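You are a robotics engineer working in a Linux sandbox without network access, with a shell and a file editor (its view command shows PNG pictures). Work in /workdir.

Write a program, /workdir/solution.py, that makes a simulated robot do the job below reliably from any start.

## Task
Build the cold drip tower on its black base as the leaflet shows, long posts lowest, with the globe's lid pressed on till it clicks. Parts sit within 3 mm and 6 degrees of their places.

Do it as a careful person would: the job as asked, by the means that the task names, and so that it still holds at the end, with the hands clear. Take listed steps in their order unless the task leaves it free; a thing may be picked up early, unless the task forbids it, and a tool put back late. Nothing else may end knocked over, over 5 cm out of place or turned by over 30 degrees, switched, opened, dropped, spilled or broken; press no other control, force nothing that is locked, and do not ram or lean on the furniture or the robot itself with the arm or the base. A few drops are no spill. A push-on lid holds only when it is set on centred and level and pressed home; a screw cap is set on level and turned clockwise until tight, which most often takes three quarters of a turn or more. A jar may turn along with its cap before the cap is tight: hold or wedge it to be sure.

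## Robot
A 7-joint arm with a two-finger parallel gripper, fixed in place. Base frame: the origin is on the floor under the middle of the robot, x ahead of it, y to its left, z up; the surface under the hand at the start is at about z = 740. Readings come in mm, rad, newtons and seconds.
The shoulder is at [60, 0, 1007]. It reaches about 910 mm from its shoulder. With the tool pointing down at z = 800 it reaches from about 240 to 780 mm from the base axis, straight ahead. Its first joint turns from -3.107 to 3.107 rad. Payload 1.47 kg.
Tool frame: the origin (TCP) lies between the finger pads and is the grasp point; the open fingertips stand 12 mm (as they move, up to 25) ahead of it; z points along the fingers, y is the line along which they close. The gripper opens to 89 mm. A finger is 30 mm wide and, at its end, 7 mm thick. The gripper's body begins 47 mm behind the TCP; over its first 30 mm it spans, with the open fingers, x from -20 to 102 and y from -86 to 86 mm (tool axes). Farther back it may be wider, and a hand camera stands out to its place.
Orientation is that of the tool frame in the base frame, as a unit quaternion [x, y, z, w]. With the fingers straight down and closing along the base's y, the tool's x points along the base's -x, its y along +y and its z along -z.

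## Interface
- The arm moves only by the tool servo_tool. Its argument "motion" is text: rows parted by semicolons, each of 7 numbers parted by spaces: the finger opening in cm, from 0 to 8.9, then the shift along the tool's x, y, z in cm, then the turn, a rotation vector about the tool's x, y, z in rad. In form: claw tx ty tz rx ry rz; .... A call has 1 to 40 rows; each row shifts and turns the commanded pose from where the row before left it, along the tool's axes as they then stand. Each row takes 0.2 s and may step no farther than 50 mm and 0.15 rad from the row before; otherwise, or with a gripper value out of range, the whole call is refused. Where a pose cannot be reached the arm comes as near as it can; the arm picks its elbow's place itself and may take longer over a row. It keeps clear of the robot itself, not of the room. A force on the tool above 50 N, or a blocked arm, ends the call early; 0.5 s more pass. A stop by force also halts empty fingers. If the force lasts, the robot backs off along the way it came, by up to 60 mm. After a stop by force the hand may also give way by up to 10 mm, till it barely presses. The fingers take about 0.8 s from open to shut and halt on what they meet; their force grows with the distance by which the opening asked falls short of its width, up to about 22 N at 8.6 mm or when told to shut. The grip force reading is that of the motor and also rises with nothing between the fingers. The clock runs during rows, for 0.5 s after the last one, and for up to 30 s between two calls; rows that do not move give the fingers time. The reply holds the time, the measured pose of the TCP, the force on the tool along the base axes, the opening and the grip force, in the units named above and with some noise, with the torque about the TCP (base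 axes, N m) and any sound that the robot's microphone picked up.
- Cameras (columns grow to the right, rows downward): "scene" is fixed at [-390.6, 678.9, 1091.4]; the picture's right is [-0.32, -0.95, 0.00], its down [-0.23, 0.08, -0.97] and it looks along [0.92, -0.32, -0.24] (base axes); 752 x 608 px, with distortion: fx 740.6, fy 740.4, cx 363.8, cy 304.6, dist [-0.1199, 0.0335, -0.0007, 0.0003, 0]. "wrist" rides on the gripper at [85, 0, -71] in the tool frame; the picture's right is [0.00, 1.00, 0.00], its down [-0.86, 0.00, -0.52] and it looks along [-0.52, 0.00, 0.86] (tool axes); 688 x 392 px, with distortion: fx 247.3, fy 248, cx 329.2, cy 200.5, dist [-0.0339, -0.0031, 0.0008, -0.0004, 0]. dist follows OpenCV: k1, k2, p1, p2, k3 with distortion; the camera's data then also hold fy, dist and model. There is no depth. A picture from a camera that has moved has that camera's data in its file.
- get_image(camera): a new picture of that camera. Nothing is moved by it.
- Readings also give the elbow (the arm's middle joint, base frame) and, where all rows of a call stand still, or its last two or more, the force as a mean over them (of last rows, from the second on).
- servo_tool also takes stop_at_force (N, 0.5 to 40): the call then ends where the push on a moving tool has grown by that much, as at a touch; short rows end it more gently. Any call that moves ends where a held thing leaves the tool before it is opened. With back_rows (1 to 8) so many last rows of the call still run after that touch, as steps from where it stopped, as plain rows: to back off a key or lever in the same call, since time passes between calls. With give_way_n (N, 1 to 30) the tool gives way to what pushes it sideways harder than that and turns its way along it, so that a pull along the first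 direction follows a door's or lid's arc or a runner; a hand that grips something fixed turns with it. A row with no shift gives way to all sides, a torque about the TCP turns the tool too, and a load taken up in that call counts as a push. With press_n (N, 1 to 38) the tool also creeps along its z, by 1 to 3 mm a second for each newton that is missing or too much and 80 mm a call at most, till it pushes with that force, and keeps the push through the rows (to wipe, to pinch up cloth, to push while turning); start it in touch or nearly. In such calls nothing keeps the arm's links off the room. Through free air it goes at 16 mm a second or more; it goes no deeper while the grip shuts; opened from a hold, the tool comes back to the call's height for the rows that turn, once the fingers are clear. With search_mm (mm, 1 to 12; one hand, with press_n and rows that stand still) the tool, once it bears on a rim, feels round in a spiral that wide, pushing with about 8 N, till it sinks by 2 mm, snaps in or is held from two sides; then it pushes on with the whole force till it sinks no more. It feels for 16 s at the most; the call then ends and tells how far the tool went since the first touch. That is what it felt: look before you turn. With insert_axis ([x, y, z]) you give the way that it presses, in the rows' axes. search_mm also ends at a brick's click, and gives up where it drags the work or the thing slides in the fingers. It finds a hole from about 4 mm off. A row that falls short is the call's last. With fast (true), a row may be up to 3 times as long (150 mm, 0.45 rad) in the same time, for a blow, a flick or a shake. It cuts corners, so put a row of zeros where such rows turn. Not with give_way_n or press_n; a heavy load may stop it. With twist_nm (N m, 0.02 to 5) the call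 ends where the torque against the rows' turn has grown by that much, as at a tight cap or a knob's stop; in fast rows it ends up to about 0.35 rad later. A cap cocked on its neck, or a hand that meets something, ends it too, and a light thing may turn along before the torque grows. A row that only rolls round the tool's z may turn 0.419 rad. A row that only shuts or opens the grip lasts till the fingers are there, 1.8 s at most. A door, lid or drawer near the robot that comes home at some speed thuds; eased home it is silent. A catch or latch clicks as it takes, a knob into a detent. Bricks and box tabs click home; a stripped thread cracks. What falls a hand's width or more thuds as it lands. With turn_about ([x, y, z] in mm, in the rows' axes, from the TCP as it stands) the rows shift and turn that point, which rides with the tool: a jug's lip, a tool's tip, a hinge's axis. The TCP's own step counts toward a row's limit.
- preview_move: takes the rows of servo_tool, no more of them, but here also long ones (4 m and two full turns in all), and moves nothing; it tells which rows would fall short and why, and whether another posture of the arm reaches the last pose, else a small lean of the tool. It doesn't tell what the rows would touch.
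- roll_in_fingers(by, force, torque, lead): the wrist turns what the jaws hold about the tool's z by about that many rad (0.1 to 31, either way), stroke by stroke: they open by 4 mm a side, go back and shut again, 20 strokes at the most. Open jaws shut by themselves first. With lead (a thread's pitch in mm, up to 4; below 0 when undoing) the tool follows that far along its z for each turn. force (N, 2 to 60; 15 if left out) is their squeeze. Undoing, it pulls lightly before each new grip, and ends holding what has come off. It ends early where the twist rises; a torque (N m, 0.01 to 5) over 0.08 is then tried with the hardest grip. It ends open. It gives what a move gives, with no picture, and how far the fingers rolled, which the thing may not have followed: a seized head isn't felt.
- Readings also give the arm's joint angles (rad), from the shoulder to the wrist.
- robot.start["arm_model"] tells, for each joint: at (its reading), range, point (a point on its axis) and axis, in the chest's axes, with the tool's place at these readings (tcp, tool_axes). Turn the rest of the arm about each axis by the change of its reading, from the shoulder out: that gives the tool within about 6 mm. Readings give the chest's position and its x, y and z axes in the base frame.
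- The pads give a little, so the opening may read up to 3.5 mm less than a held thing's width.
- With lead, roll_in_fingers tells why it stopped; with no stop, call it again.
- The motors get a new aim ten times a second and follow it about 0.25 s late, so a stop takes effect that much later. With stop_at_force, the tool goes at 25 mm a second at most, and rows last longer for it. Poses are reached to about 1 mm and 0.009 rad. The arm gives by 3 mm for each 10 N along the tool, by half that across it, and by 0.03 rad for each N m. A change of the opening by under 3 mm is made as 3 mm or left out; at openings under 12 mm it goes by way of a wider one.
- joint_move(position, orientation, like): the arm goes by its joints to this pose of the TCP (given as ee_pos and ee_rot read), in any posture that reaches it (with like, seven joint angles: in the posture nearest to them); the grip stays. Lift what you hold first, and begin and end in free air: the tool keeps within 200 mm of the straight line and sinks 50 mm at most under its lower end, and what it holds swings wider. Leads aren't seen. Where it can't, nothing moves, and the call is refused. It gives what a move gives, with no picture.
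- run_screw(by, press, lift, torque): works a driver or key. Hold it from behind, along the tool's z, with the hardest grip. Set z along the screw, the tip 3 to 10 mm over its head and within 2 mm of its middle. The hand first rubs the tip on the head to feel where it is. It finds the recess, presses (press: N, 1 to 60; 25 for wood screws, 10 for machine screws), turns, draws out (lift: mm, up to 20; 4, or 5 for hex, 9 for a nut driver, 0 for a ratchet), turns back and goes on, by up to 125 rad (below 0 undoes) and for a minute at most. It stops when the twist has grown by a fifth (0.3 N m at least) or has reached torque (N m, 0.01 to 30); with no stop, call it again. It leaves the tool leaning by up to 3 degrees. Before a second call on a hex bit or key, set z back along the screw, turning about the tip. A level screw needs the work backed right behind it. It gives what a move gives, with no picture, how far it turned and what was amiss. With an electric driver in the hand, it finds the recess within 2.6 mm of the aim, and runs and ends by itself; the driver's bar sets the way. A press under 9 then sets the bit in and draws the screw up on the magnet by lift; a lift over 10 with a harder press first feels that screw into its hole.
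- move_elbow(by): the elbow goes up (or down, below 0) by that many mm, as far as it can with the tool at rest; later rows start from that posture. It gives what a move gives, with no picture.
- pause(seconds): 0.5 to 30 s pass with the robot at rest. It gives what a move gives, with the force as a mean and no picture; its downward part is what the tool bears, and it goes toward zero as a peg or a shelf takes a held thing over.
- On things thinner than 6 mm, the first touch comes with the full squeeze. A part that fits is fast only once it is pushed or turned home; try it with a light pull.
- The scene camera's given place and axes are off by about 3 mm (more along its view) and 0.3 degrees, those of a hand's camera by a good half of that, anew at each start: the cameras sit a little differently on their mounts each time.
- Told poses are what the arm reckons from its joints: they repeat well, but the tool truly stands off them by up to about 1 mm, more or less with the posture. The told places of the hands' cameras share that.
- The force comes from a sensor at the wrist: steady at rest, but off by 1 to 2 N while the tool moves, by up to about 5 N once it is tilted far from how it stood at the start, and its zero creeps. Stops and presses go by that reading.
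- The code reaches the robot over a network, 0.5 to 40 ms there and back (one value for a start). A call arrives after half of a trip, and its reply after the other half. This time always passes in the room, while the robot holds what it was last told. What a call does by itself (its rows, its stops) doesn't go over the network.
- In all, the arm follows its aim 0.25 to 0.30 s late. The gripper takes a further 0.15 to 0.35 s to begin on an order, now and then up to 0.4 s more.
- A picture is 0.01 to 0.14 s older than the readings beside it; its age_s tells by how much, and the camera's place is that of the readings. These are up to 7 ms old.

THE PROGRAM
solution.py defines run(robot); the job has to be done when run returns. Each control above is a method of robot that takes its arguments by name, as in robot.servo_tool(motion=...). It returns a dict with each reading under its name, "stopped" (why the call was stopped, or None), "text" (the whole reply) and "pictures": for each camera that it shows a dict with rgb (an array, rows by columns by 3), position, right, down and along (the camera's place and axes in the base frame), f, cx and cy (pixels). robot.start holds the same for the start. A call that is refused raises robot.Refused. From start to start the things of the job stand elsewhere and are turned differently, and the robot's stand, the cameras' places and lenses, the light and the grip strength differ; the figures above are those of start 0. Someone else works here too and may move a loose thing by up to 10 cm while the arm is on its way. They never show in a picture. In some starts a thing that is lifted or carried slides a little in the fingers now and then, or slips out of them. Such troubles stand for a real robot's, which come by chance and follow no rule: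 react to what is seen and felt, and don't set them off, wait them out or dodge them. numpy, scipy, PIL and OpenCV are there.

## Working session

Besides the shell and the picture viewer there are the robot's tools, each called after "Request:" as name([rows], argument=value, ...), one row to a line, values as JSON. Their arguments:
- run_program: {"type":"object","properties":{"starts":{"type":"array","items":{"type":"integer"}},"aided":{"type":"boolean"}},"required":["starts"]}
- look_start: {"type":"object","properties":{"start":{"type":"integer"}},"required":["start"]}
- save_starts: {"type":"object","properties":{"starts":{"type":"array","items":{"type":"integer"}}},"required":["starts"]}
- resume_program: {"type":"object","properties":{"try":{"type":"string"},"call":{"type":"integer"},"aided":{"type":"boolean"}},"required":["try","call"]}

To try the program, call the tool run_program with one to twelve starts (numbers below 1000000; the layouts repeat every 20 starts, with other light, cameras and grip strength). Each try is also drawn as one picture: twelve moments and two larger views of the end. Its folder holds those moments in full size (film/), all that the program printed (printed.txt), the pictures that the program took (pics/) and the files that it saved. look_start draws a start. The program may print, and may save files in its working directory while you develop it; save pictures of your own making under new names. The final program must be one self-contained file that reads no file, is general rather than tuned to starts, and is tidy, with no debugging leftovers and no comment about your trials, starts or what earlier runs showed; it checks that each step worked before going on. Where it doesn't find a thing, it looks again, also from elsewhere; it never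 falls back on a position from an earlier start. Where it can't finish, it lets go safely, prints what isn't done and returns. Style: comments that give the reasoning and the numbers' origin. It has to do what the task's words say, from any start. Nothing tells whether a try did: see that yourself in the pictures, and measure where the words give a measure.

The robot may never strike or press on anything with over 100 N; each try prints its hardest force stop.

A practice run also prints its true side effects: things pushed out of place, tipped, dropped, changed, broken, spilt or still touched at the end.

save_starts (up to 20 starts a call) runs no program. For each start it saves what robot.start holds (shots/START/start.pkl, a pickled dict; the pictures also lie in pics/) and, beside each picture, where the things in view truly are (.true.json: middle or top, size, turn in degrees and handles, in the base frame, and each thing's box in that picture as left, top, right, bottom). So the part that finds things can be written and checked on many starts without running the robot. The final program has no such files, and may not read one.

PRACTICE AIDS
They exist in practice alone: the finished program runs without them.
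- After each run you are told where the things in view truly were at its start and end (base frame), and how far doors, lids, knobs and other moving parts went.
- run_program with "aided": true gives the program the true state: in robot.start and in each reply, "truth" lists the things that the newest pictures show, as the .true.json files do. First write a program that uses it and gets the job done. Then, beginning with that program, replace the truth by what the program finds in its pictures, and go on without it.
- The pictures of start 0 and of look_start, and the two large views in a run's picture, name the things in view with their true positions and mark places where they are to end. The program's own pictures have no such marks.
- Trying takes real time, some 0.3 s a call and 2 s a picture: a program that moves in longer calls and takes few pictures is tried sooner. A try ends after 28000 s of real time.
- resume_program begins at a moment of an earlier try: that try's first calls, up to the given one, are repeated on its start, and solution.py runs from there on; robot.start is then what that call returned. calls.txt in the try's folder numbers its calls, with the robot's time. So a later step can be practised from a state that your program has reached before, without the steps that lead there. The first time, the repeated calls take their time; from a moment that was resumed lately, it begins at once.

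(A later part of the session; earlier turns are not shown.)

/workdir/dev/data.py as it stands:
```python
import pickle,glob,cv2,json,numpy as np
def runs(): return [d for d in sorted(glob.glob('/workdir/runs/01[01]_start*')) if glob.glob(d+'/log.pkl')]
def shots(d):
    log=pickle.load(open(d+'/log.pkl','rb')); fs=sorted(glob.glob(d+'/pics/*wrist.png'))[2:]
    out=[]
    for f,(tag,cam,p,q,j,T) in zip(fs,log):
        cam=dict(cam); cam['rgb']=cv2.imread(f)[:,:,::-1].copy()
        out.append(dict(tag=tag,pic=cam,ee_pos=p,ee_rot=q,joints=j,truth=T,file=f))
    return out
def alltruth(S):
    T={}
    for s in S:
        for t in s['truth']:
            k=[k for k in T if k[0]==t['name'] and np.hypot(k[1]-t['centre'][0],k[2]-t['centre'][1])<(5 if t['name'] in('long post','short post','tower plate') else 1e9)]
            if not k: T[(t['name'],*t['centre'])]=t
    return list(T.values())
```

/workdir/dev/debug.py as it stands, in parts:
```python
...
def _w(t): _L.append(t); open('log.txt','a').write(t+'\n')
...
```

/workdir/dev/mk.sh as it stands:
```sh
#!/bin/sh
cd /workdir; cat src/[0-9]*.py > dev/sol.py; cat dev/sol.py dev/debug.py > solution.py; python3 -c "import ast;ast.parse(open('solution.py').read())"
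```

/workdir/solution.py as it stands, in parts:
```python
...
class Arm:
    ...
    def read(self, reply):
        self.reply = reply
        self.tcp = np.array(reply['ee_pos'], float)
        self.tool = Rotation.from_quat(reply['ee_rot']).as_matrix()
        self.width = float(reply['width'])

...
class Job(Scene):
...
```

Request:
run_program(starts=[200,201,202,203,204,205,206,207,208,209,210,211])

```text
start 200: the program ran to its end; ended at 645 s after 338 calls; force stops 0; side effects: none; picture: runs/018_start200/film.png
truly, at the start (base frame, mm): tower base middle [493.0, 339.0, 754.0], turned 66.0 degrees; small carafe middle [784.0, 105.0, 777.0], turned -47.0 degrees; long post middle [114.0, 545.0, 809.0], turned -45.0 degrees; long post middle [156.0, 588.0, 809.0], turned -45.0 degrees; long post middle [199.0, 630.0, 809.0], turned -45.0 degrees; tower plate middle [223.0, 389.0, 746.0], turned 11.0 degrees; short post middle [156.0, 503.0, 791.0], turned -45.0 degrees; short post middle [199.0, 545.0, 791.0], turned -45.0 degrees; short post middle [241.0, 588.0, 791.0], turned -45.0 degrees; tower plate middle [381.0, 544.0, 746.0], turned -108.0 degrees; grounds cylinder middle [314.0, 227.0, 777.0], turned -146.0 degrees; filter disc middle [678.0, 7.0, 757.0], turned 58.0 degrees; drip spreader middle [716.0, 277.0, 748.0], turned -22.0 degrees; water globe middle [672.0, 167.0, 788.0], turned -107.0 degrees; drip valve rod middle [711.0, 67.0, 794.0], turned -45.0 degrees; globe lid middle [572.0, 18.0, 749.0], turned 157.0 degrees
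truly, at the end (base frame, mm): tower base middle [493.0, 339.0, 754.0], turned 66.0 degrees; small carafe middle [493.0, 337.0, 793.0], turned 9.0 degrees; long post middle [538.0, 371.0, 815.0], turned -89.0 degrees; long post middle [443.0, 362.0, 816.0], turned -79.0 degrees; long post middle [498.0, 284.0, 815.0], turned -109.0 degrees; tower plate middle [494.0, 339.0, 940.0], turned -54.0 degrees; short post middle [538.0, 371.0, 905.0], turned -90.0 degrees; short post middle [444.0, 362.0, 905.0], turned -129.0 degrees; short post middle [499.0, 284.0, 905.0], turned -7.0 degrees; tower plate middle [493.0, 339.0, 858.0], turned -175.0 degrees; grounds cylinder middle [492.0, 339.0, 873.0], turned -151.0 degrees; filter disc middle [492.0, 340.0, 884.0], turned 81.0 degrees; drip spreader middle [493.0, 339.0, 912.0], turned -7.0 degrees; water globe middle [494.0, 339.0, 973.0], turned -92.0 degrees; drip valve rod middle [493.0, 339.0, 1001.0], turned -20.0 degrees; globe lid middle [493.0, 339.0, 1024.0], turned -167.0 degrees
Setback: the short post slipped out of the fingers while on the way
Setback: the fingers shut to 0 mm at the short post
The tower is built.

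start 201: the program ran to its end; ended at 699 s after 382 calls; force stops 0; side effects: none; picture: runs/018_start201/film.png
truly, at the start (base frame, mm): tower base middle [381.0, 323.0, 754.0], turned -21.0 degrees; small carafe middle [645.0, 200.0, 777.0], turned 82.0 degrees; long post middle [78.0, 581.0, 809.0], turned -45.0 degrees; long post middle [121.0, 623.0, 809.0], turned -45.0 degrees; long post middle [163.0, 665.0, 809.0], turned -45.0 degrees; tower plate middle [168.0, 421.0, 746.0], turned 44.0 degrees; short post middle [121.0, 538.0, 791.0], turned -45.0 degrees; short post middle [163.0, 581.0, 791.0], turned -45.0 degrees; short post middle [206.0, 623.0, 791.0], turned -45.0 degrees; tower plate middle [383.0, 657.0, 746.0], turned -25.0 degrees; grounds cylinder middle [555.0, 411.0, 777.0], turned 48.0 degrees; filter disc middle [539.0, 55.0, 757.0], turned 60.0 degrees; drip spreader middle [732.0, 128.0, 748.0], turned -49.0 degrees; water globe middle [580.0, 291.0, 801.0], turned -45.0 degrees; drip valve rod middle [675.0, 103.0, 794.0], turned -45.0 degrees; globe lid middle [478.0, 116.0, 749.0], turned 21.0 degrees
truly, at the end (base frame, mm): tower base middle [381.0, 323.0, 754.0], turned -21.0 degrees; small carafe middle [382.0, 325.0, 793.0], turned 112.0 degrees; long post middle [401.0, 375.0, 815.0], turned -86.0 degrees; long post middle [327.0, 315.0, 815.0], turned -76.0 degrees; long post middle [417.0, 281.0, 815.0], turned -86.0 degrees; tower plate middle [382.0, 324.0, 940.0], turned -21.0 degrees; short post middle [327.0, 315.0, 905.0], turned -28.0 degrees; short post middle [417.0, 281.0, 905.0], turned -155.0 degrees; short post middle [401.0, 376.0, 905.0], turned -75.0 degrees; tower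 plate middle [382.0, 324.0, 858.0], turned -141.0 degrees; grounds cylinder middle [382.0, 324.0, 873.0], turned 55.0 degrees; filter disc middle [382.0, 324.0, 884.0], turned 129.0 degrees; drip spreader middle [382.0, 324.0, 912.0], turned 10.0 degrees; water globe middle [381.0, 325.0, 973.0], turned -26.0 degrees; drip valve rod middle [381.0, 324.0, 1000.0], turned -5.0 degrees; globe lid middle [381.0, 325.0, 1023.0], turned 50.0 degrees
Setback: the short post slipped out of the fingers while on the way
Setback: the short post did not go into its place
The tower is built.

start 202: the program ran to its end; ended at 579 s after 305 calls; force stops 0; side effects: none; picture: runs/018_start202/film.png
truly, at the start (base frame, mm): tower base middle [492.0, 409.0, 754.0], turned -57.0 degrees; small carafe middle [805.0, 229.0, 777.0], turned -110.0 degrees; long post middle [149.0, 581.0, 809.0], turned -45.0 degrees; long post middle [192.0, 623.0, 809.0], turned -45.0 degrees; long post middle [234.0, 665.0, 809.0], turned -45.0 degrees; tower plate middle [268.0, 332.0, 746.0], turned 150.0 degrees; short post middle [192.0, 538.0, 791.0], turned -45.0 degrees; short post middle [234.0, 581.0, 791.0], turned -45.0 degrees; short post middle [276.0, 623.0, 791.0], turned -45.0 degrees; tower plate middle [420.0, 625.0, 746.0], turned -39.0 degrees; grounds cylinder middle [572.0, 23.0, 777.0], turned 97.0 degrees; filter disc middle [395.0, 234.0, 757.0], turned -120.0 degrees; drip spreader middle [710.0, 37.0, 748.0], turned 88.0 degrees; water globe middle [658.0, 160.0, 788.0], turned 97.0 degrees; drip valve rod middle [746.0, 103.0, 794.0], turned -45.0 degrees; globe lid middle [496.0, 110.0, 749.0], turned -124.0 degrees
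truly, at the end (base frame, mm): tower base middle [492.0, 409.0, 754.0], turned -57.0 degrees; small carafe middle [492.0, 408.0, 793.0], turned -47.0 degrees; long post middle [538.0, 439.0, 816.0], turned -82.0 degrees; long post middle [443.0, 434.0, 815.0], turned -72.0 degrees; long post middle [495.0, 354.0, 815.0], turned -122.0 degrees; tower plate middle [492.0, 409.0, 940.0], turned -177.0 degrees; short post middle [495.0, 353.0, 905.0], turned -52.0 degrees; short post middle [539.0, 439.0, 905.0], turned -72.0 degrees; short post middle [442.0, 434.0, 905.0], turned -122.0 degrees; tower plate middle [492.0, 409.0, 858.0], turned -177.0 degrees; grounds cylinder middle [492.0, 409.0, 873.0], turned 139.0 degrees; filter disc middle [493.0, 409.0, 884.0], turned -122.0 degrees; drip spreader middle [493.0, 409.0, 912.0], turned 142.0 degrees; water globe middle [493.0, 409.0, 973.0], turned 131.0 degrees; drip valve rod middle [492.0, 409.0, 1000.0], turned -12.0 degrees; globe lid middle [492.0, 409.0, 1023.0], turned -151.0 degrees
Setback: the fingers shut to 0 mm at the disc
The tower is built.

start 203: the program ran to its end; ended at 849 s after 490 calls; force stops 0; side effects: none; picture: runs/018_start203/film.png
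truly, at the start (base frame, mm): tower base middle [408.0, 207.0, 754.0], turned -170.0 degrees; small carafe middle [792.0, 85.0, 777.0], turned 23.0 degrees; long post middle [149.0, 510.0, 809.0], turned -45.0 degrees; long post middle [192.0, 552.0, 809.0], turned -45.0 degrees; long post middle [234.0, 595.0, 809.0], turned -45.0 degrees; tower plate middle [291.0, 398.0, 746.0], turned 32.0 degrees; short post middle [192.0, 467.0, 791.0], turned -45.0 degrees; short post middle [234.0, 510.0, 791.0], turned -45.0 degrees; short post middle [276.0, 552.0, 791.0], turned -45.0 degrees; tower plate middle [482.0, 471.0, 746.0], turned 54.0 degrees; grounds cylinder middle [557.0, 295.0, 777.0], turned -103.0 degrees; filter disc middle [500.0, 74.0, 757.0], turned -117.0 degrees; drip spreader middle [588.0, -53.0, 748.0], turned 85.0 degrees; water globe middle [655.0, 54.0, 778.0], turned -31.0 degrees; drip valve rod middle [746.0, 32.0, 794.0], turned -45.0 degrees; globe lid middle [768.0, -24.0, 749.0], turned -120.0 degrees
truly, at the end (base frame, mm): tower base middle [408.0, 207.0, 754.0], turned -170.0 degrees; small carafe middle [408.0, 208.0, 793.0], turned 4.0 degrees; long post middle [450.0, 243.0, 815.0], turned -95.0 degrees; long post middle [356.0, 226.0, 815.0], turned -105.0 degrees; long post middle [418.0, 153.0, 815.0], turned -94.0 degrees; tower plate middle [408.0, 208.0, 940.0], turned -50.0 degrees; short post middle [451.0, 243.0, 905.0], turned -85.0 degrees; short post middle [356.0, 227.0, 905.0], turned -115.0 degrees; short post middle [418.0, 153.0, 905.0], turned -35.0 degrees; tower plate middle [408.0, 207.0, 858.0], turned 70.0 degrees; grounds cylinder middle [408.0, 207.0, 873.0], turned -104.0 degrees; filter disc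 middle [409.0, 208.0, 884.0], turned -97.0 degrees; drip spreader middle [409.0, 207.0, 912.0], turned 124.0 degrees; water globe middle [408.0, 208.0, 973.0], turned 39.0 degrees; drip valve rod middle [408.0, 208.0, 1000.0], turned -15.0 degrees; globe lid middle [408.0, 208.0, 1023.0], turned -149.0 degrees
Setback: the globe did not go into its place
Setback: the globe did not go into its place
The tower is built.

start 204: the program ran to its end; ended at 571 s after 303 calls; force stops 0; side effects: none; picture: runs/018_start204/film.png
truly, at the start (base frame, mm): tower base middle [534.0, 232.0, 754.0], turned -60.0 degrees; small carafe middle [823.0, -110.0, 777.0], turned 65.0 degrees; long post middle [184.0, 475.0, 809.0], turned -45.0 degrees; long post middle [227.0, 517.0, 809.0], turned -45.0 degrees; long post middle [269.0, 559.0, 809.0], turned -45.0 degrees; tower plate middle [362.0, 338.0, 746.0], turned -47.0 degrees; short post middle [227.0, 432.0, 791.0], turned -45.0 degrees; short post middle [269.0, 475.0, 791.0], turned -45.0 degrees; short post middle [312.0, 517.0, 791.0], turned -45.0 degrees; tower plate middle [511.0, 553.0, 746.0], turned 7.0 degrees; grounds cylinder middle [623.0, 121.0, 783.0], turned -45.0 degrees; filter disc middle [864.0, 5.0, 757.0], turned 174.0 degrees; drip spreader middle [457.0, 107.0, 748.0], turned -138.0 degrees; water globe middle [607.0, 405.0, 788.0], turned -76.0 degrees; drip valve rod middle [782.0, -3.0, 794.0], turned -45.0 degrees; globe lid middle [530.0, 19.0, 749.0], turned 156.0 degrees
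truly, at the end (base frame, mm): tower base middle [534.0, 232.0, 754.0], turned -60.0 degrees; small carafe middle [536.0, 231.0, 793.0], turned 58.0 degrees; long post middle [582.0, 259.0, 815.0], turned -95.0 degrees; long post middle [487.0, 260.0, 815.0], turned -65.0 degrees; long post middle [534.0, 176.0, 815.0], turned -105.0 degrees; tower plate middle [534.0, 232.0, 940.0], turned -60.0 degrees; short post middle [583.0, 259.0, 905.0], turned -86.0 degrees; short post middle [487.0, 260.0, 905.0], turned -126.0 degrees; short post middle [533.0, 176.0, 905.0], turned -36.0 degrees; tower plate middle [534.0, 231.0, 858.0], turned -60.0 degrees; grounds cylinder middle [535.0, 232.0, 873.0], turned -5.0 degrees; filter disc middle [536.0, 232.0, 884.0], turned 174.0 degrees; drip spreader middle [535.0, 231.0, 912.0], turned -118.0 degrees; water globe middle [534.0, 231.0, 973.0], turned -67.0 degrees; drip valve rod middle [534.0, 231.0, 1000.0], turned -8.0 degrees; globe lid middle [534.0, 231.0, 1023.0], turned -174.0 degrees
The tower is built.

start 205: the program ran to its end; ended at 537 s after 298 calls; force stops 0; side effects: none; picture: runs/018_start205/film.png
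truly, at the start (base frame, mm): tower base middle [565.0, 12.0, 754.0], turned 18.0 degrees; small carafe middle [425.0, -195.0, 777.0], turned -15.0 degrees; long post middle [416.0, 455.0, 809.0], turned -90.0 degrees; long post middle [476.0, 455.0, 809.0], turned -90.0 degrees; long post middle [536.0, 455.0, 809.0], turned -90.0 degrees; tower plate middle [433.0, 224.0, 746.0], turned -75.0 degrees; short post middle [416.0, 395.0, 791.0], turned -90.0 degrees; short post middle [476.0, 395.0, 791.0], turned -90.0 degrees; short post middle [536.0, 395.0, 791.0], turned -90.0 degrees; tower plate middle [667.0, 252.0, 746.0], turned -39.0 degrees; grounds cylinder middle [386.0, -297.0, 777.0], turned 41.0 degrees; filter disc middle [415.0, -44.0, 757.0], turned 44.0 degrees; drip spreader middle [605.0, -396.0, 748.0], turned -35.0 degrees; water globe middle [550.0, 209.0, 788.0], turned -119.0 degrees; drip valve rod middle [500.0, -305.0, 794.0], turned -90.0 degrees; globe lid middle [367.0, 40.0, 749.0], turned 174.0 degrees
truly, at the end (base frame, mm): tower base middle [565.0, 12.0, 754.0], turned 18.0 degrees; small carafe middle [566.0, 12.0, 793.0], turned 10.0 degrees; long post middle [548.0, 65.0, 815.0], turned -132.0 degrees; long post middle [529.0, -29.0, 815.0], turned -172.0 degrees; long post middle [620.0, 1.0, 815.0], turned -132.0 degrees; tower plate middle [566.0, 12.0, 940.0], turned -102.0 degrees; short post middle [620.0, 1.0, 905.0], turned -142.0 degrees; short post middle [549.0, 65.0, 905.0], turned 178.0 degrees; short post middle [529.0, -29.0, 905.0], turned -99.0 degrees; tower plate middle [566.0, 12.0, 858.0], turned -102.0 degrees; grounds cylinder middle [566.0, 12.0, 873.0], turned 83.0 degrees; filter disc middle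 [567.0, 12.0, 884.0], turned 102.0 degrees; drip spreader middle [567.0, 13.0, 912.0], turned -18.0 degrees; water globe middle [566.0, 12.0, 973.0], turned -141.0 degrees; drip valve rod middle [566.0, 13.0, 1000.0], turned -62.0 degrees; globe lid middle [566.0, 12.0, 1023.0], turned 153.0 degrees
The tower is built.

start 206: the program ran to its end; ended at 672 s after 356 calls; force stops 0; side effects: none; picture: runs/018_start206/film.png
truly, at the start (base frame, mm): tower base middle [526.0, -2.0, 754.0], turned -94.0 degrees; small carafe middle [589.0, -257.0, 777.0], turned 106.0 degrees; long post middle [466.0, 405.0, 809.0], turned -90.0 degrees; long post middle [526.0, 405.0, 809.0], turned -90.0 degrees; long post middle [586.0, 405.0, 809.0], turned -90.0 degrees; tower plate middle [456.0, 218.0, 746.0], turned -72.0 degrees; short post middle [466.0, 345.0, 791.0], turned -90.0 degrees; short post middle [526.0, 345.0, 791.0], turned -90.0 degrees; short post middle [586.0, 345.0, 791.0], turned -90.0 degrees; tower plate middle [725.0, 179.0, 746.0], turned -17.0 degrees; grounds cylinder middle [665.0, -49.0, 777.0], turned -94.0 degrees; filter disc middle [481.0, -336.0, 757.0], turned -127.0 degrees; drip spreader middle [650.0, -434.0, 748.0], turned 100.0 degrees; water globe middle [349.0, -165.0, 788.0], turned -37.0 degrees; drip valve rod middle [550.0, -355.0, 794.0], turned -90.0 degrees; globe lid middle [376.0, -16.0, 749.0], turned 27.0 degrees
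truly, at the end (base frame, mm): tower base middle [526.0, -2.0, 754.0], turned -94.0 degrees; small carafe middle [527.0, -2.0, 793.0], turned 132.0 degrees; long post middle [502.0, 48.0, 815.0], turned -114.0 degrees; long post middle [495.0, -47.0, 815.0], turned -144.0 degrees; long post middle [581.0, -6.0, 815.0], turned -134.0 degrees; tower plate middle [574.0, 81.0, 809.0], turned 167.0 degrees; short post middle [581.0, -6.0, 905.0], turned -134.0 degrees; short post middle [502.0, 48.0, 905.0], turned -172.0 degrees; short post middle [495.0, -46.0, 905.0], turned -86.0 degrees; tower plate middle [526.0, -2.0, 858.0], turned -94.0 degrees; grounds cylinder middle [527.0, -1.0, 873.0], turned -98.0 degrees; filter disc middle [528.0, -1.0, 884.0], turned -87.0 degrees; drip spreader middle [527.0, 0.0, 912.0], turned 126.0 degrees; water globe middle [349.0, -165.0, 788.0], turned -37.0 degrees; drip valve rod middle [550.0, -355.0, 794.0], turned -90.0 degrees; globe lid middle [376.0, -16.0, 749.0], turned 27.0 degrees
Setback: the plate slipped out of the fingers while on the way
Setback: there is no way to take the plate
Setback: there is no way to take the plate
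Setback: there is no way to take the plate
Setback: no plate is to be seen
Setback: no plate is to be seen
Setback: no plate is to be seen
Setback: no plate is to be seen
Setback: no plate is to be seen
Not done. Not on the tower: plate, globe, lid, rod. The lid has not clicked.

start 207: the program ran to its end; ended at 572 s after 302 calls; force stops 0; side effects: none; picture: runs/018_start207/film.png
truly, at the start (base frame, mm): tower base middle [554.0, 434.0, 754.0], turned -6.0 degrees; small carafe middle [665.0, 192.0, 777.0], turned 22.0 degrees; long post middle [185.0, 616.0, 809.0], turned -45.0 degrees; long post middle [227.0, 658.0, 809.0], turned -45.0 degrees; long post middle [269.0, 701.0, 809.0], turned -45.0 degrees; tower plate middle [260.0, 451.0, 746.0], turned -43.0 degrees; short post middle [227.0, 573.0, 791.0], turned -45.0 degrees; short post middle [269.0, 616.0, 791.0], turned -45.0 degrees; short post middle [312.0, 658.0, 791.0], turned -45.0 degrees; tower plate middle [401.0, 601.0, 746.0], turned 41.0 degrees; grounds cylinder middle [372.0, 370.0, 777.0], turned -137.0 degrees; filter disc middle [824.0, 179.0, 757.0], turned 95.0 degrees; drip spreader middle [510.0, 186.0, 748.0], turned 84.0 degrees; water globe middle [687.0, 326.0, 801.0], turned -45.0 degrees; drip valve rod middle [782.0, 138.0, 794.0], turned -45.0 degrees; globe lid middle [581.0, 106.0, 749.0], turned -73.0 degrees
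truly, at the end (base frame, mm): tower base middle [554.0, 434.0, 754.0], turned -6.0 degrees; small carafe middle [554.0, 435.0, 793.0], turned 36.0 degrees; long post middle [560.0, 489.0, 815.0], turned -81.0 degrees; long post middle [503.0, 411.0, 815.0], turned -51.0 degrees; long post middle [599.0, 402.0, 815.0], turned -61.0 degrees; tower plate middle [554.0, 434.0, 940.0], turned -6.0 degrees; short post middle [599.0, 402.0, 905.0], turned -91.0 degrees; short post middle [559.0, 490.0, 905.0], turned -51.0 degrees; short post middle [504.0, 411.0, 905.0], turned -80.0 degrees; tower plate middle [554.0, 434.0, 858.0], turned -6.0 degrees; grounds cylinder middle [553.0, 434.0, 873.0], turned -143.0 degrees; filter disc middle [554.0, 435.0, 884.0], turned -151.0 degrees; drip spreader middle [554.0, 434.0, 912.0], turned 58.0 degrees; water globe middle [554.0, 435.0, 973.0], turned -31.0 degrees; drip valve rod middle [555.0, 435.0, 1000.0], turned 10.0 degrees; globe lid middle [554.0, 435.0, 1023.0], turned 12.0 degrees
The tower is built.

start 208: the program ran to its end; ended at 685 s after 352 calls; force stops 0; side effects: none; picture: runs/018_start208/film.png
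truly, at the start (base frame, mm): tower base middle [358.0, 355.0, 754.0], turned -42.0 degrees; small carafe middle [479.0, 55.0, 777.0], turned -87.0 degrees; long post middle [43.0, 616.0, 809.0], turned -45.0 degrees; long post middle [85.0, 658.0, 809.0], turned -45.0 degrees; long post middle [128.0, 701.0, 809.0], turned -45.0 degrees; tower plate middle [140.0, 422.0, 746.0], turned -6.0 degrees; short post middle [85.0, 573.0, 791.0], turned -45.0 degrees; short post middle [128.0, 616.0, 791.0], turned -45.0 degrees; short post middle [170.0, 658.0, 791.0], turned -45.0 degrees; tower plate middle [297.0, 583.0, 746.0], turned 153.0 degrees; grounds cylinder middle [555.0, 154.0, 777.0], turned 151.0 degrees; filter disc middle [419.0, 223.0, 757.0], turned 124.0 degrees; drip spreader middle [589.0, 1.0, 748.0], turned -76.0 degrees; water globe middle [658.0, 265.0, 788.0], turned -157.0 degrees; drip valve rod middle [640.0, 138.0, 794.0], turned -45.0 degrees; globe lid middle [503.0, 516.0, 749.0], turned -57.0 degrees
truly, at the end (base frame, mm): tower base middle [358.0, 355.0, 754.0], turned -42.0 degrees; small carafe middle [358.0, 356.0, 793.0], turned -59.0 degrees; long post middle [395.0, 396.0, 815.0], turned -86.0 degrees; long post middle [304.0, 366.0, 815.0], turned -66.0 degrees; long post middle [376.0, 302.0, 815.0], turned -87.0 degrees; tower plate middle [358.0, 355.0, 940.0], turned -42.0 degrees; short post middle [376.0, 302.0, 905.0], turned -46.0 degrees; short post middle [395.0, 397.0, 905.0], turned -79.0 degrees; short post middle [304.0, 367.0, 905.0], turned -116.0 degrees; tower plate middle [358.0, 355.0, 858.0], turned 79.0 degrees; grounds cylinder middle [358.0, 354.0, 873.0], turned -180.0 degrees; filter disc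 middle [358.0, 355.0, 884.0], turned 123.0 degrees; drip spreader middle [358.0, 355.0, 912.0], turned 26.0 degrees; water globe middle [358.0, 356.0, 973.0], turned -128.0 degrees; drip valve rod middle [357.0, 356.0, 1000.0], turned -7.0 degrees; globe lid middle [358.0, 356.0, 1023.0], turned 41.0 degrees
Setback: the spreader slipped out of the fingers while lifting it
Setback: the spreader slipped out of the fingers while on the way
Setback: the short post slipped out of the fingers while on the way
The tower is built.

start 209: the program ran to its end; ended at 559 s after 303 calls; force stops 0; side effects: none; picture: runs/018_start209/film.png
truly, at the start (base frame, mm): tower base middle [489.0, 403.0, 754.0], turned -45.0 degrees; small carafe middle [490.0, 131.0, 777.0], turned -79.0 degrees; long post middle [78.0, 581.0, 809.0], turned -45.0 degrees; long post middle [121.0, 623.0, 809.0], turned -45.0 degrees; long post middle [163.0, 665.0, 809.0], turned -45.0 degrees; tower plate middle [305.0, 284.0, 746.0], turned -152.0 degrees; short post middle [121.0, 538.0, 791.0], turned -45.0 degrees; short post middle [163.0, 581.0, 791.0], turned -45.0 degrees; short post middle [206.0, 623.0, 791.0], turned -45.0 degrees; tower plate middle [356.0, 553.0, 746.0], turned -138.0 degrees; grounds cylinder middle [669.0, 178.0, 777.0], turned 147.0 degrees; filter disc middle [759.0, 121.0, 757.0], turned -178.0 degrees; drip spreader middle [358.0, 137.0, 748.0], turned -32.0 degrees; water globe middle [580.0, 291.0, 801.0], turned -45.0 degrees; drip valve rod middle [675.0, 103.0, 794.0], turned -45.0 degrees; globe lid middle [516.0, 9.0, 749.0], turned -120.0 degrees
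truly, at the end (base frame, mm): tower base middle [489.0, 403.0, 754.0], turned -45.0 degrees; small carafe middle [488.0, 403.0, 793.0], turned -54.0 degrees; long post middle [528.0, 442.0, 815.0], turned -90.0 degrees; long post middle [436.0, 417.0, 815.0], turned -69.0 degrees; long post middle [504.0, 350.0, 815.0], turned -100.0 degrees; tower plate middle [489.0, 403.0, 940.0], turned -165.0 degrees; short post middle [528.0, 442.0, 905.0], turned -81.0 degrees; short post middle [435.0, 418.0, 905.0], turned -120.0 degrees; short post middle [504.0, 349.0, 905.0], turned -40.0 degrees; tower plate middle [489.0, 403.0, 858.0], turned -165.0 degrees; grounds cylinder middle [489.0, 403.0, 873.0], turned 153.0 degrees; filter disc middle [489.0, 404.0, 884.0], turned -143.0 degrees; drip spreader middle [489.0, 403.0, 912.0], turned -6.0 degrees; water globe middle [489.0, 404.0, 973.0], turned -70.0 degrees; drip valve rod middle [489.0, 404.0, 1000.0], turned -10.0 degrees; globe lid middle [489.0, 404.0, 1023.0], turned -136.0 degrees
The tower is built.

start 210: the program ran to its end; ended at 608 s after 332 calls; force stops 0; side effects: none; picture: runs/018_start210/film.png
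truly, at the start (base frame, mm): tower base middle [453.0, 398.0, 754.0], turned -29.0 degrees; small carafe middle [683.0, 212.0, 777.0], turned 59.0 degrees; long post middle [78.0, 581.0, 809.0], turned -45.0 degrees; long post middle [121.0, 623.0, 809.0], turned -45.0 degrees; long post middle [163.0, 665.0, 809.0], turned -45.0 degrees; tower plate middle [151.0, 417.0, 746.0], turned -49.0 degrees; short post middle [121.0, 538.0, 791.0], turned -45.0 degrees; short post middle [163.0, 581.0, 791.0], turned -45.0 degrees; short post middle [206.0, 623.0, 791.0], turned -45.0 degrees; tower plate middle [287.0, 548.0, 746.0], turned 131.0 degrees; grounds cylinder middle [330.0, 271.0, 777.0], turned 141.0 degrees; filter disc middle [478.0, 52.0, 757.0], turned -64.0 degrees; drip spreader middle [535.0, 123.0, 748.0], turned -150.0 degrees; water globe middle [580.0, 291.0, 801.0], turned -45.0 degrees; drip valve rod middle [675.0, 103.0, 794.0], turned -45.0 degrees; globe lid middle [276.0, 338.0, 749.0], turned 22.0 degrees
truly, at the end (base frame, mm): tower base middle [453.0, 398.0, 754.0], turned -29.0 degrees; small carafe middle [453.0, 398.0, 793.0], turned 80.0 degrees; long post middle [480.0, 446.0, 815.0], turned -84.0 degrees; long post middle [398.0, 397.0, 815.0], turned -85.0 degrees; long post middle [482.0, 351.0, 815.0], turned -74.0 degrees; tower plate middle [454.0, 398.0, 940.0], turned -149.0 degrees; short post middle [480.0, 447.0, 905.0], turned -75.0 degrees; short post middle [398.0, 398.0, 905.0], turned -104.0 degrees; short post middle [482.0, 351.0, 905.0], turned -24.0 degrees; tower plate middle [453.0, 398.0, 858.0], turned 91.0 degrees; grounds cylinder middle [454.0, 398.0, 873.0], turned 131.0 degrees; filter disc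 middle [455.0, 398.0, 884.0], turned -33.0 degrees; drip spreader middle [454.0, 397.0, 912.0], turned -79.0 degrees; water globe middle [454.0, 399.0, 973.0], turned -32.0 degrees; drip valve rod middle [455.0, 399.0, 1001.0], turned -14.0 degrees; globe lid middle [454.0, 399.0, 1024.0], turned 2.0 degrees
Setback: the long post slid 28 mm in the fingers
The tower is built.

start 211: the program ran to its end; ended at 650 s after 354 calls; force stops 0; side effects: none; picture: runs/018_start211/film.png
truly, at the start (base frame, mm): tower base middle [376.0, 337.0, 754.0], turned 9.0 degrees; small carafe middle [585.0, 159.0, 777.0], turned 145.0 degrees; long post middle [114.0, 616.0, 809.0], turned -45.0 degrees; long post middle [156.0, 658.0, 809.0], turned -45.0 degrees; long post middle [199.0, 701.0, 809.0], turned -45.0 degrees; tower plate middle [215.0, 475.0, 746.0], turned -37.0 degrees; short post middle [156.0, 573.0, 791.0], turned -45.0 degrees; short post middle [199.0, 616.0, 791.0], turned -45.0 degrees; short post middle [241.0, 658.0, 791.0], turned -45.0 degrees; tower plate middle [494.0, 570.0, 746.0], turned 133.0 degrees; grounds cylinder middle [715.0, 261.0, 777.0], turned -17.0 degrees; filter disc middle [590.0, 388.0, 757.0], turned 5.0 degrees; drip spreader middle [715.0, 14.0, 748.0], turned -168.0 degrees; water globe middle [484.0, 505.0, 800.0], turned 86.0 degrees; drip valve rod middle [711.0, 138.0, 794.0], turned -45.0 degrees; globe lid middle [413.0, 150.0, 749.0], turned 145.0 degrees
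truly, at the end (base frame, mm): tower base middle [376.0, 337.0, 754.0], turned 9.0 degrees; small carafe middle [377.0, 337.0, 793.0], turned 164.0 degrees; long post middle [368.0, 391.0, 815.0], turned -66.0 degrees; long post middle [333.0, 302.0, 815.0], turned -56.0 degrees; long post middle [428.0, 317.0, 816.0], turned -117.0 degrees; tower plate middle [376.0, 336.0, 940.0], turned -111.0 degrees; short post middle [368.0, 391.0, 905.0], turned -46.0 degrees; short post middle [333.0, 302.0, 905.0], turned -76.0 degrees; short post middle [428.0, 316.0, 905.0], turned -117.0 degrees; tower plate middle [376.0, 336.0, 858.0], turned 129.0 degrees; grounds cylinder middle [377.0, 337.0, 873.0], turned 12.0 degrees; filter disc middle [377.0, 338.0, 884.0], turned -85.0 degrees; drip spreader middle [377.0, 336.0, 912.0], turned -119.0 degrees; water globe middle [376.0, 337.0, 973.0], turned 86.0 degrees; drip valve rod middle [376.0, 336.0, 1001.0], turned -6.0 degrees; globe lid middle [376.0, 336.0, 1024.0], turned 173.0 degrees
Setback: the disc did not go into its place
Setback: the disc did not go into its place
Setback: the globe did not go into its place
The tower is built.
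```

View /workdir/runs/018_start206/film.png

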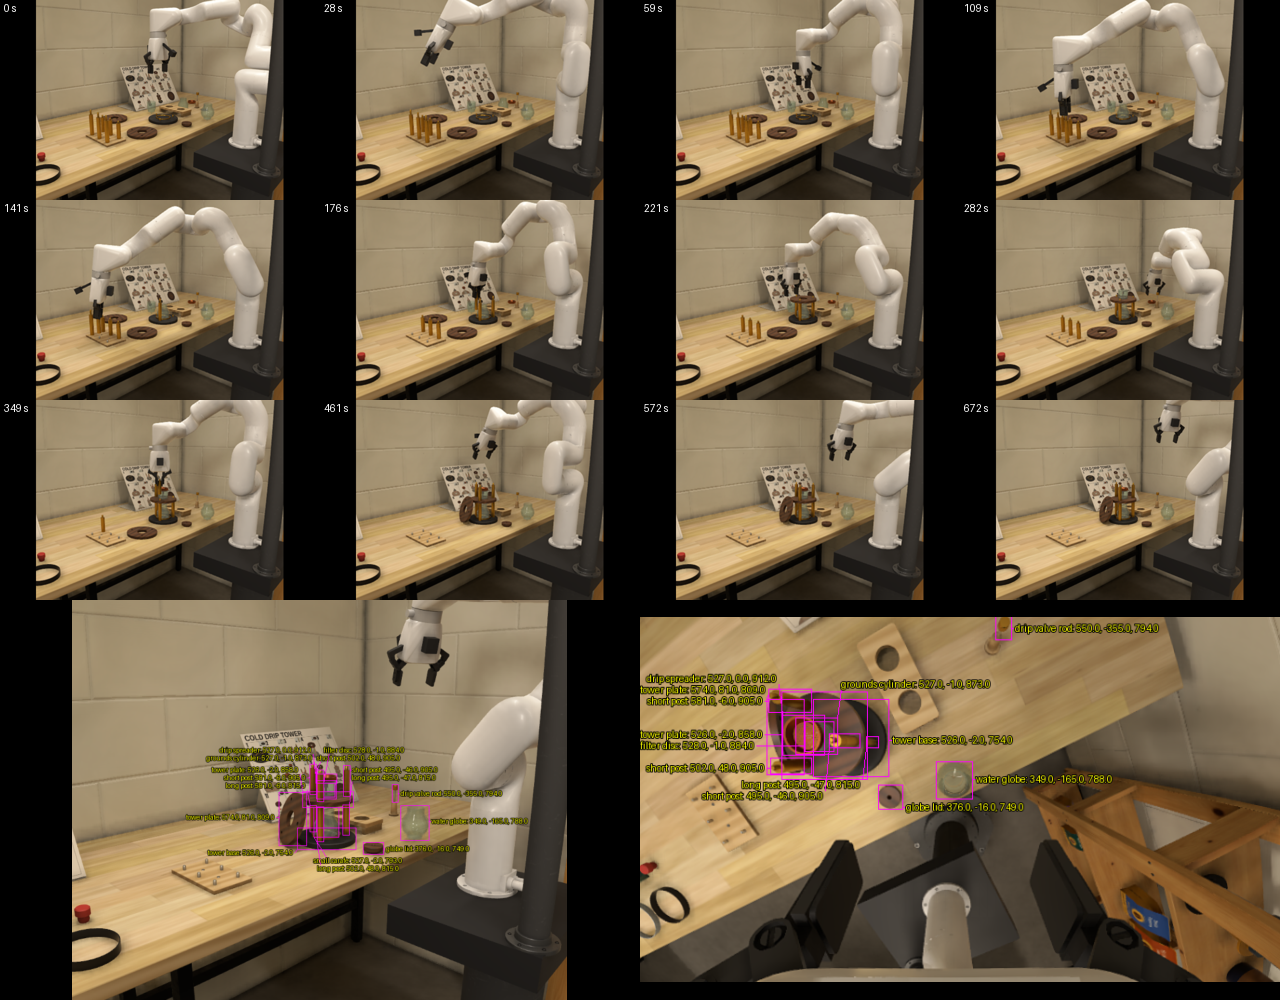

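```bash
cd /workdir; ls runs/018_start206 runs/018_start206/film; ls runs/018_start206/pics | wc -l; grep -n "" runs/018_start206/calls.txt | sed -n 215,275p | cut -c1-200
```

```text
runs/018_start206:
calls.txt
film
film.png
pics
printed.txt
solution.py

runs/018_start206/film:
00_0s.png
01_28s.png
02_59s.png
03_109s.png
04_141s.png
05_176s.png
06_221s.png
07_282s.png
08_349s.png
09_461s.png
10_572s.png
11_672s.png
258
215:215 394.2 s servo_tool
216:216 396.7 s servo_tool
217:217 398.8 s servo_tool
218:218 400.3 s servo_tool
219:219 400.3 s get_image
220:220 406.8 s servo_tool
221:221 413.4 s servo_tool
222:222 413.4 s get_image
223:223 419.3 s servo_tool
224:224 419.3 s get_image
225:225 422.2 s servo_tool
226:226 422.2 s get_image
227:227 429.2 s servo_tool
228:228 429.2 s get_image
229:229 432.3 s servo_tool
230:230 432.3 s get_image
231:231 437.5 s servo_tool
232:232 437.5 s get_image
233:233 441.8 s servo_tool
234:234 441.8 s get_image
235:235 445.5 s servo_tool
236:236 445.5 s get_image
237:237 448.5 s servo_tool
238:238 448.5 s get_image
239:239 451.4 s servo_tool
240:240 451.4 s get_image
241:241 454.6 s servo_tool
242:242 454.6 s get_image
243:243 457.6 s servo_tool
244:244 457.6 s get_image
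245:245 460.6 s servo_tool
246:246 460.6 s get_image
247:247 464.5 s servo_tool
248:248 464.5 s get_image
249:249 467.3 s servo_tool
250:250 467.3 s get_image
251:251 482.6 s servo_tool
252:252 482.6 s get_image
253:253 485.9 s servo_tool
254:254 485.9 s get_image
255:255 490.3 s servo_tool
256:256 490.3 s get_image
257:257 493.5 s servo_tool
258:258 493.5 s get_image
259:259 497.8 s servo_tool
260:260 497.8 s get_image
261:261 500.7 s servo_tool
262:262 500.7 s get_image
263:263 503.7 s servo_tool
264:264 503.7 s get_image
265:265 506.9 s servo_tool
266:266 506.9 s get_image
267:267 509.8 s servo_tool
268:268 509.9 s get_image
269:269 512.8 s servo_tool
270:270 512.8 s get_image
271:271 515.8 s servo_tool
272:272 515.8 s get_image
273:273 518.6 s servo_tool
274:274 518.6 s get_image
275:275 522.0 s servo_tool
```

```bash
cd /workdir; ls -la dev; ls runs | sed 's/_start.*//' | sort | uniq -c | tr '\n' ' '; cat dev/rec.py; cat dev/tv.py; grep -h "Setback\|Not done" runs/01[0-8]_*/printed.txt | sed 's/[0-9]\+/N/g' | sort | uniq -c | sort -rn | head -40; df -h /workdir | tail -1
```

```text
total 71628
drwxr-xr-x 3 agent agent     4096 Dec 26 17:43 .
drwxr-xr-x 8 agent agent     4096 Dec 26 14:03 ..
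-rw-r--r-- 1 agent agent     5492 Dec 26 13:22 aided0.py
-rwxr-xr-x 1 agent agent       60 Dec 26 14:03 build.sh
-rw-r--r-- 1 agent agent      796 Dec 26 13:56 data.py
-rw-r--r-- 1 agent agent     3438 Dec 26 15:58 debug.py
-rw-r--r-- 1 agent agent      175 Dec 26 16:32 ed.py
-rw-r--r-- 1 agent agent      447 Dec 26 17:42 final.sh
-rw-r--r-- 1 agent agent    98155 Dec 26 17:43 final_018.py
-rw-r--r-- 1 agent agent     1614 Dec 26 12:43 lib0.py
-rw-r--r-- 1 agent agent     2403 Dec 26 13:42 lib1.py
-rw-r--r-- 1 agent agent      723 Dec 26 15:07 ls.py
-rwxr-xr-x 1 agent agent      160 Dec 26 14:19 mk.sh
-rw-r--r-- 1 agent agent      935 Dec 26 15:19 mkworlds.py
-rw-r--r-- 1 agent agent      599 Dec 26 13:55 mont.py
-rw-r--r-- 1 agent agent      719 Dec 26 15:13 rec.py
-rw-r--r-- 1 agent agent      692 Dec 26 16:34 seat.py
-rw-r--r-- 1 agent agent     2519 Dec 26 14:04 shapefit.py
-rw-r--r-- 1 agent agent    98548 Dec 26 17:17 sol.py
drwxr-xr-x 2 agent agent     4096 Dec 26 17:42 src_017
-rw-r--r-- 1 agent agent      821 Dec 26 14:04 t1.py
-rw-r--r-- 1 agent agent      921 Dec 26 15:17 t10.py
-rw-r--r-- 1 agent agent      844 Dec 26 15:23 t11.py
-rw-r--r-- 1 agent agent     1369 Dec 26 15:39 t12.py
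-rw-r--r-- 1 agent agent     1322 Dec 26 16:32 t13.py
-rw-r--r-- 1 agent agent     1744 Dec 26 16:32 t14.py
-rw-r--r-- 1 agent agent      594 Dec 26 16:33 t15.py
-rw-r--r-- 1 agent agent     1037 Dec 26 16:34 t16.py
-rw-r--r-- 1 agent agent     1042 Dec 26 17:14 t17.py
-rw-r--r-- 1 agent agent      764 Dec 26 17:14 t18.py
-rw-r--r-- 1 agent agent       86 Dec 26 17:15 t19.py
-rw-r--r-- 1 agent agent     1812 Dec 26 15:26 t2.py
-rw-r--r-- 1 agent agent     1236 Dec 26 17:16 t20.py
-rw-r--r-- 1 agent agent     2105 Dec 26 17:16 t21.py
-rw-r--r-- 1 agent agent      603 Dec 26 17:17 t22.py
-rw-r--r-- 1 agent agent      207 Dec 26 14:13 t3.py
-rw-r--r-- 1 agent agent     1885 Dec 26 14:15 t4.py
-rw-r--r-- 1 agent agent     1081 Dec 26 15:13 t5.py
-rw-r--r-- 1 agent agent     1171 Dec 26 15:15 t6.py
-rw-r--r-- 1 agent agent      700 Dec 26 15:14 t7.py
-rw-r--r-- 1 agent agent     1277 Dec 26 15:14 t8.py
-rw-r--r-- 1 agent agent      921 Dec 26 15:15 t9.py
-rw-r--r-- 1 agent agent     2419 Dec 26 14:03 tv.py
-rw-r--r-- 1 agent agent     2448 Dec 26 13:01 util.py
-rw-r--r-- 1 agent agent 72967359 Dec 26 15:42 worlds.pkl
      1 002       1 003       1 004       1 005       1 006       1 007       1 008       1 009      10 010      10 011       1 012      12 013      12 014      12 015      12 017      12 018 from tv import *
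def load(run):
    REC,PICS,CALLS=pickle.load(open('/workdir/runs/%s/rec.pkl'%run,'rb')); return REC,PICS,CALLS
def view_of(PICS,n,offset=None,wood=None,hand=None):
    p=dict(PICS[n]); p['rgb']=cv2.imdecode(p['jpg'],1)[:,:,::-1].copy()
    cam=Camera(); cam.wood=wood
    if offset is not None: cam.offset=offset
    hand=hand or hand_of(p)
    v=View(p,cam,hand if p['camera']=='wrist' else None); v.rgb=p['rgb']; v.hand=hand; v.truth=p['truth']; return v
def calls(CALLS,a,b):
    for n,name,k,o in CALLS:
        if a<=n<=b: print(n,name,k,'t',o.get('clock'),o.get('ee_pos'),'F',o.get('wrist_force'),'w',o.get('width'),'ff',o.get('finger_force'),o.get('heard') or '',(o.get('stopped') or '')[:60])
import sys; sys.path.insert(0,'/workdir/dev')
from data import *; from sol import *; from mont import mont
np.set_printoptions(precision=2,suppress=True,linewidth=170)
NAMES={'tower base':'base','small carafe':'carafe','long post':'long post','short post':'short post','tower plate':'plate','grounds cylinder':'cylinder','filter disc':'disc','drip spreader':'spreader','water globe':'globe','globe lid':'lid','drip valve rod':'rod'}
RC=np.array([[0,1,0],[-0.8572,0,-0.515],[-0.515,0,0.8572]])
def hand_of(p,w=88.8):
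    R=Rotation.from_matrix(np.array([p['right'],p['down'],p['along']]).T@RC).as_matrix(); return np.array(p['position'])-R@[85,0,-71.],R,w
def mkviews(pics,cam=None,w=88.8):
    cam=cam or Camera()
    if cam.wood is None: cam.wood=np.median([View(p,cam).wood for p in pics[:3]],0)
    V=[View(p,cam,hand_of(p,w)) for p in pics]
    for v,p in zip(V,pics): v.rgb=p['rgb']
    return V
def thing_of(t):
    k=NAMES[t['name']]; H=SHAPES[k].height
    x=Thing(k,[t['centre'][0],t['centre'][1],t['foot_top_z'][0]],turn_z(np.radians(t['yaw']+90))); x.t=t; return x
def loadpic(f):
    p=json.load(open(f[:-4]+'.json')); p['rgb']=cv2.imread(f)[:,:,::-1].copy(); return p
def draw(v,things,others=None,sc=3,around=None,half=60):
    im=cv2.resize(v.rgb[:,:,::-1],None,fx=sc,fy=sc,interpolation=cv2.INTER_CUBIC).copy()
    cs,_=cv2.findContours(v.open,cv2.RETR_LIST,cv2.CHAIN_APPROX_SIMPLE); cv2.drawContours(im,[c*sc for c in cs],-1,(255,128,0),1)
    for t in things:
        if isinstance(t.shape,Block):
            c=np.array([[x,y,z] for x in(-1,1) for y in(-1,1) for z in(0,2)])*t.shape.half
            for i in range(8):
                for j in range(i):
                    if bin(i^j).count('1')==1:
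                        uv,ok=v.project(t.place(np.linspace(c[i],c[j],40)))
                        for p in uv[ok]: cv2.circle(im,tuple(((p+.5)*sc).astype(int).tolist()),1,(255,0,255),-1)
            continue
        if not v.project(t.middle,margin=-40)[1]: continue
        e=Edges(t,v,things if others is None else others,3); uv=v.project(e.points)[0]; s=e.pull(np.zeros(len(uv)),1.0)[1]
        for p,q in zip(uv,s): cv2.circle(im,tuple(((p+.5)*sc).astype(int).tolist()),1,(0,int(255*min(1,q*1.5)),int(255*(1-min(1,q*1.5)))),-1)
    if around is not None:
        u=((v.project(around)[0])*sc).astype(int); im=cv2.getRectSubPix(im,(2*half*sc,2*half*sc),(float(u[0]),float(u[1])))
    return im
      9 Setback: while on the way: the arm fell short
      9 Setback: there is no way to take the spreader
      7 Setback: the globe did not go into its place
      5 Setback: the short post slipped out of the fingers while on the way
      5 Setback: no plate is to be seen
      4 Setback: the short post was not where it had been seen
      3 Setback: there is no way to take the plate
      3 Setback: the spreader slipped out of the fingers while on the way
      3 Setback: the disc did not go into its place
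      2 Setback: while lifting it: stopped in row N: the held thing left the tool; the commanded pose is now the measured one
      2 Setback: the plate was not where it had been seen
      2 Setback: the long post slid N mm in the fingers
      2 Setback: the fingers shut to N mm at the carafe
      2 Not done: the short post did not go into its seat
      1 Setback: there was nothing under the disc where it was to stand
      1 Setback: the spreader slipped out of the fingers while lifting it
      1 Setback: the short post slid N mm in the fingers
      1 Setback: the short post did not go into its place
      1 Setback: the rod slipped out of the fingers while lifting it
      1 Setback: the plate slipped out of the fingers while on the way
      1 Setback: the long post slipped out of the fingers while on the way
      1 Setback: the hand met something at the plate
      1 Setback: the fingers shut to N mm at the short post
      1 Setback: the fingers shut to N mm at the plate
      1 Setback: the fingers shut to N mm at the globe
      1 Setback: the fingers shut to N mm at the disc
      1 Setback: the disc was not where it had been seen
      1 Setback: the cylinder did not go into its place
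      1 Setback: the carafe slipped out of the fingers while on the way
      1 Not done: there is no way to take the disc
      1 Not done: there is no way to take the cylinder
      1 Not done: the plate did not go into its seat
      1 Not done: the long post did not go into its seat
      1 Not done: the globe did not go into its seat
      1 Not done: the disc had gone
      1 Not done. Not on the tower: spreader, short post, short post, short post, plate, globe, lid, rod. The lid has not clicked.
      1 Not done. Not on the tower: plate, globe, lid, rod. The lid has not clicked.
      1 Not done. Not on the tower: carafe, long post, long post, long post, plate, cylinder, disc, spreader, short post, short post, short post, plate, globe, lid, rod. The lid has not clicked.
/dev/vda        252G  4.3G   77G   6% /
```

```bash
cd /workdir; ls runs/018_start206/pics | sed -n 95,135p | tr '\n' ' '; cat runs/018_start206/pics/$(ls runs/018_start206/pics | grep json | sed -n 60p)
```

```text
192_wrist.json 192_wrist.png 194_wrist.json 194_wrist.png 200_wrist.json 200_wrist.png 202_wrist.json 202_wrist.png 209_wrist.json 209_wrist.png 211_wrist.json 211_wrist.png 217_wrist.json 217_wrist.png 220_wrist.json 220_wrist.png 228_wrist.json 228_wrist.png 230_wrist.json 230_wrist.png 239_wrist.json 239_wrist.png 241_wrist.json 241_wrist.png 247_wrist.json 247_wrist.png 249_wrist.json 249_wrist.png 254_wrist.json 254_wrist.png 258_wrist.json 258_wrist.png 260_wrist.json 260_wrist.png 262_wrist.json 262_wrist.png 264_wrist.json 264_wrist.png 266_wrist.json 266_wrist.png 269_wrist.json {"position": [564.5, 2.8, 1061.1], "right": [0.5824, -0.8128, -0.0008], "down": [-0.6976, -0.5004, 0.5129], "along": [-0.4173, -0.2982, -0.8584], "f": 247.3, "cx": 329.2, "cy": 200.5, "fy": 248.0, "dist":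 [-0.0339, -0.0031, 0.0008, -0.0004, 0], "model": "radial", "age_s": 0.049}
```

```bash
cd /workdir; cat > dev/dropper.py <<'EOF'


# ======== practice harness: lets go of parts mid-carry to exercise the recovery
_P={'carafe':.3,'long post':.12,'short post':.15,'plate':.4,'cylinder':.4,'disc':.4,'spreader':.5,'globe':.4,'lid':.5,'rod':.5}
_rng=np.random.default_rng(); _done=set()
_travel=Job.travel
def _tr(job,tcp,tool,**k):
    key=(len(job.tower),)
    if job.held and key not in _done:
        _done.add(key)
        if _rng.random()<_P[job.held.kind]:
            spy=job.arm.robot; real=spy.servo_tool
            def servo(motion,**o):
                rows=[r.split() for r in motion.split(';')]
                n=int(_rng.integers(0,max(len(rows)-5,1))); rows=rows[:n+5]
                for r in rows[n:]: r[0]='%.3f'%min(job.arm.width/10+0.8,8.9)
                del spy.servo_tool
                out=dict(real(motion='; '.join(' '.join(r) for r in rows),**o)); out['stopped']='the held thing left the tool (harness)'
                _w('DROP %s at row %d tcp %s'%(job.held.kind,n,out['ee_pos'])); return out
            spy.servo_tool=servo
    return _travel(job,tcp,tool,**k)
Job.travel=_tr
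EOF
sh dev/mk.sh; cat dev/dropper.py >> solution.py; python3 -c "import ast;ast.parse(open('/workdir/solution.py').read())"
```

```text
(no output)
```

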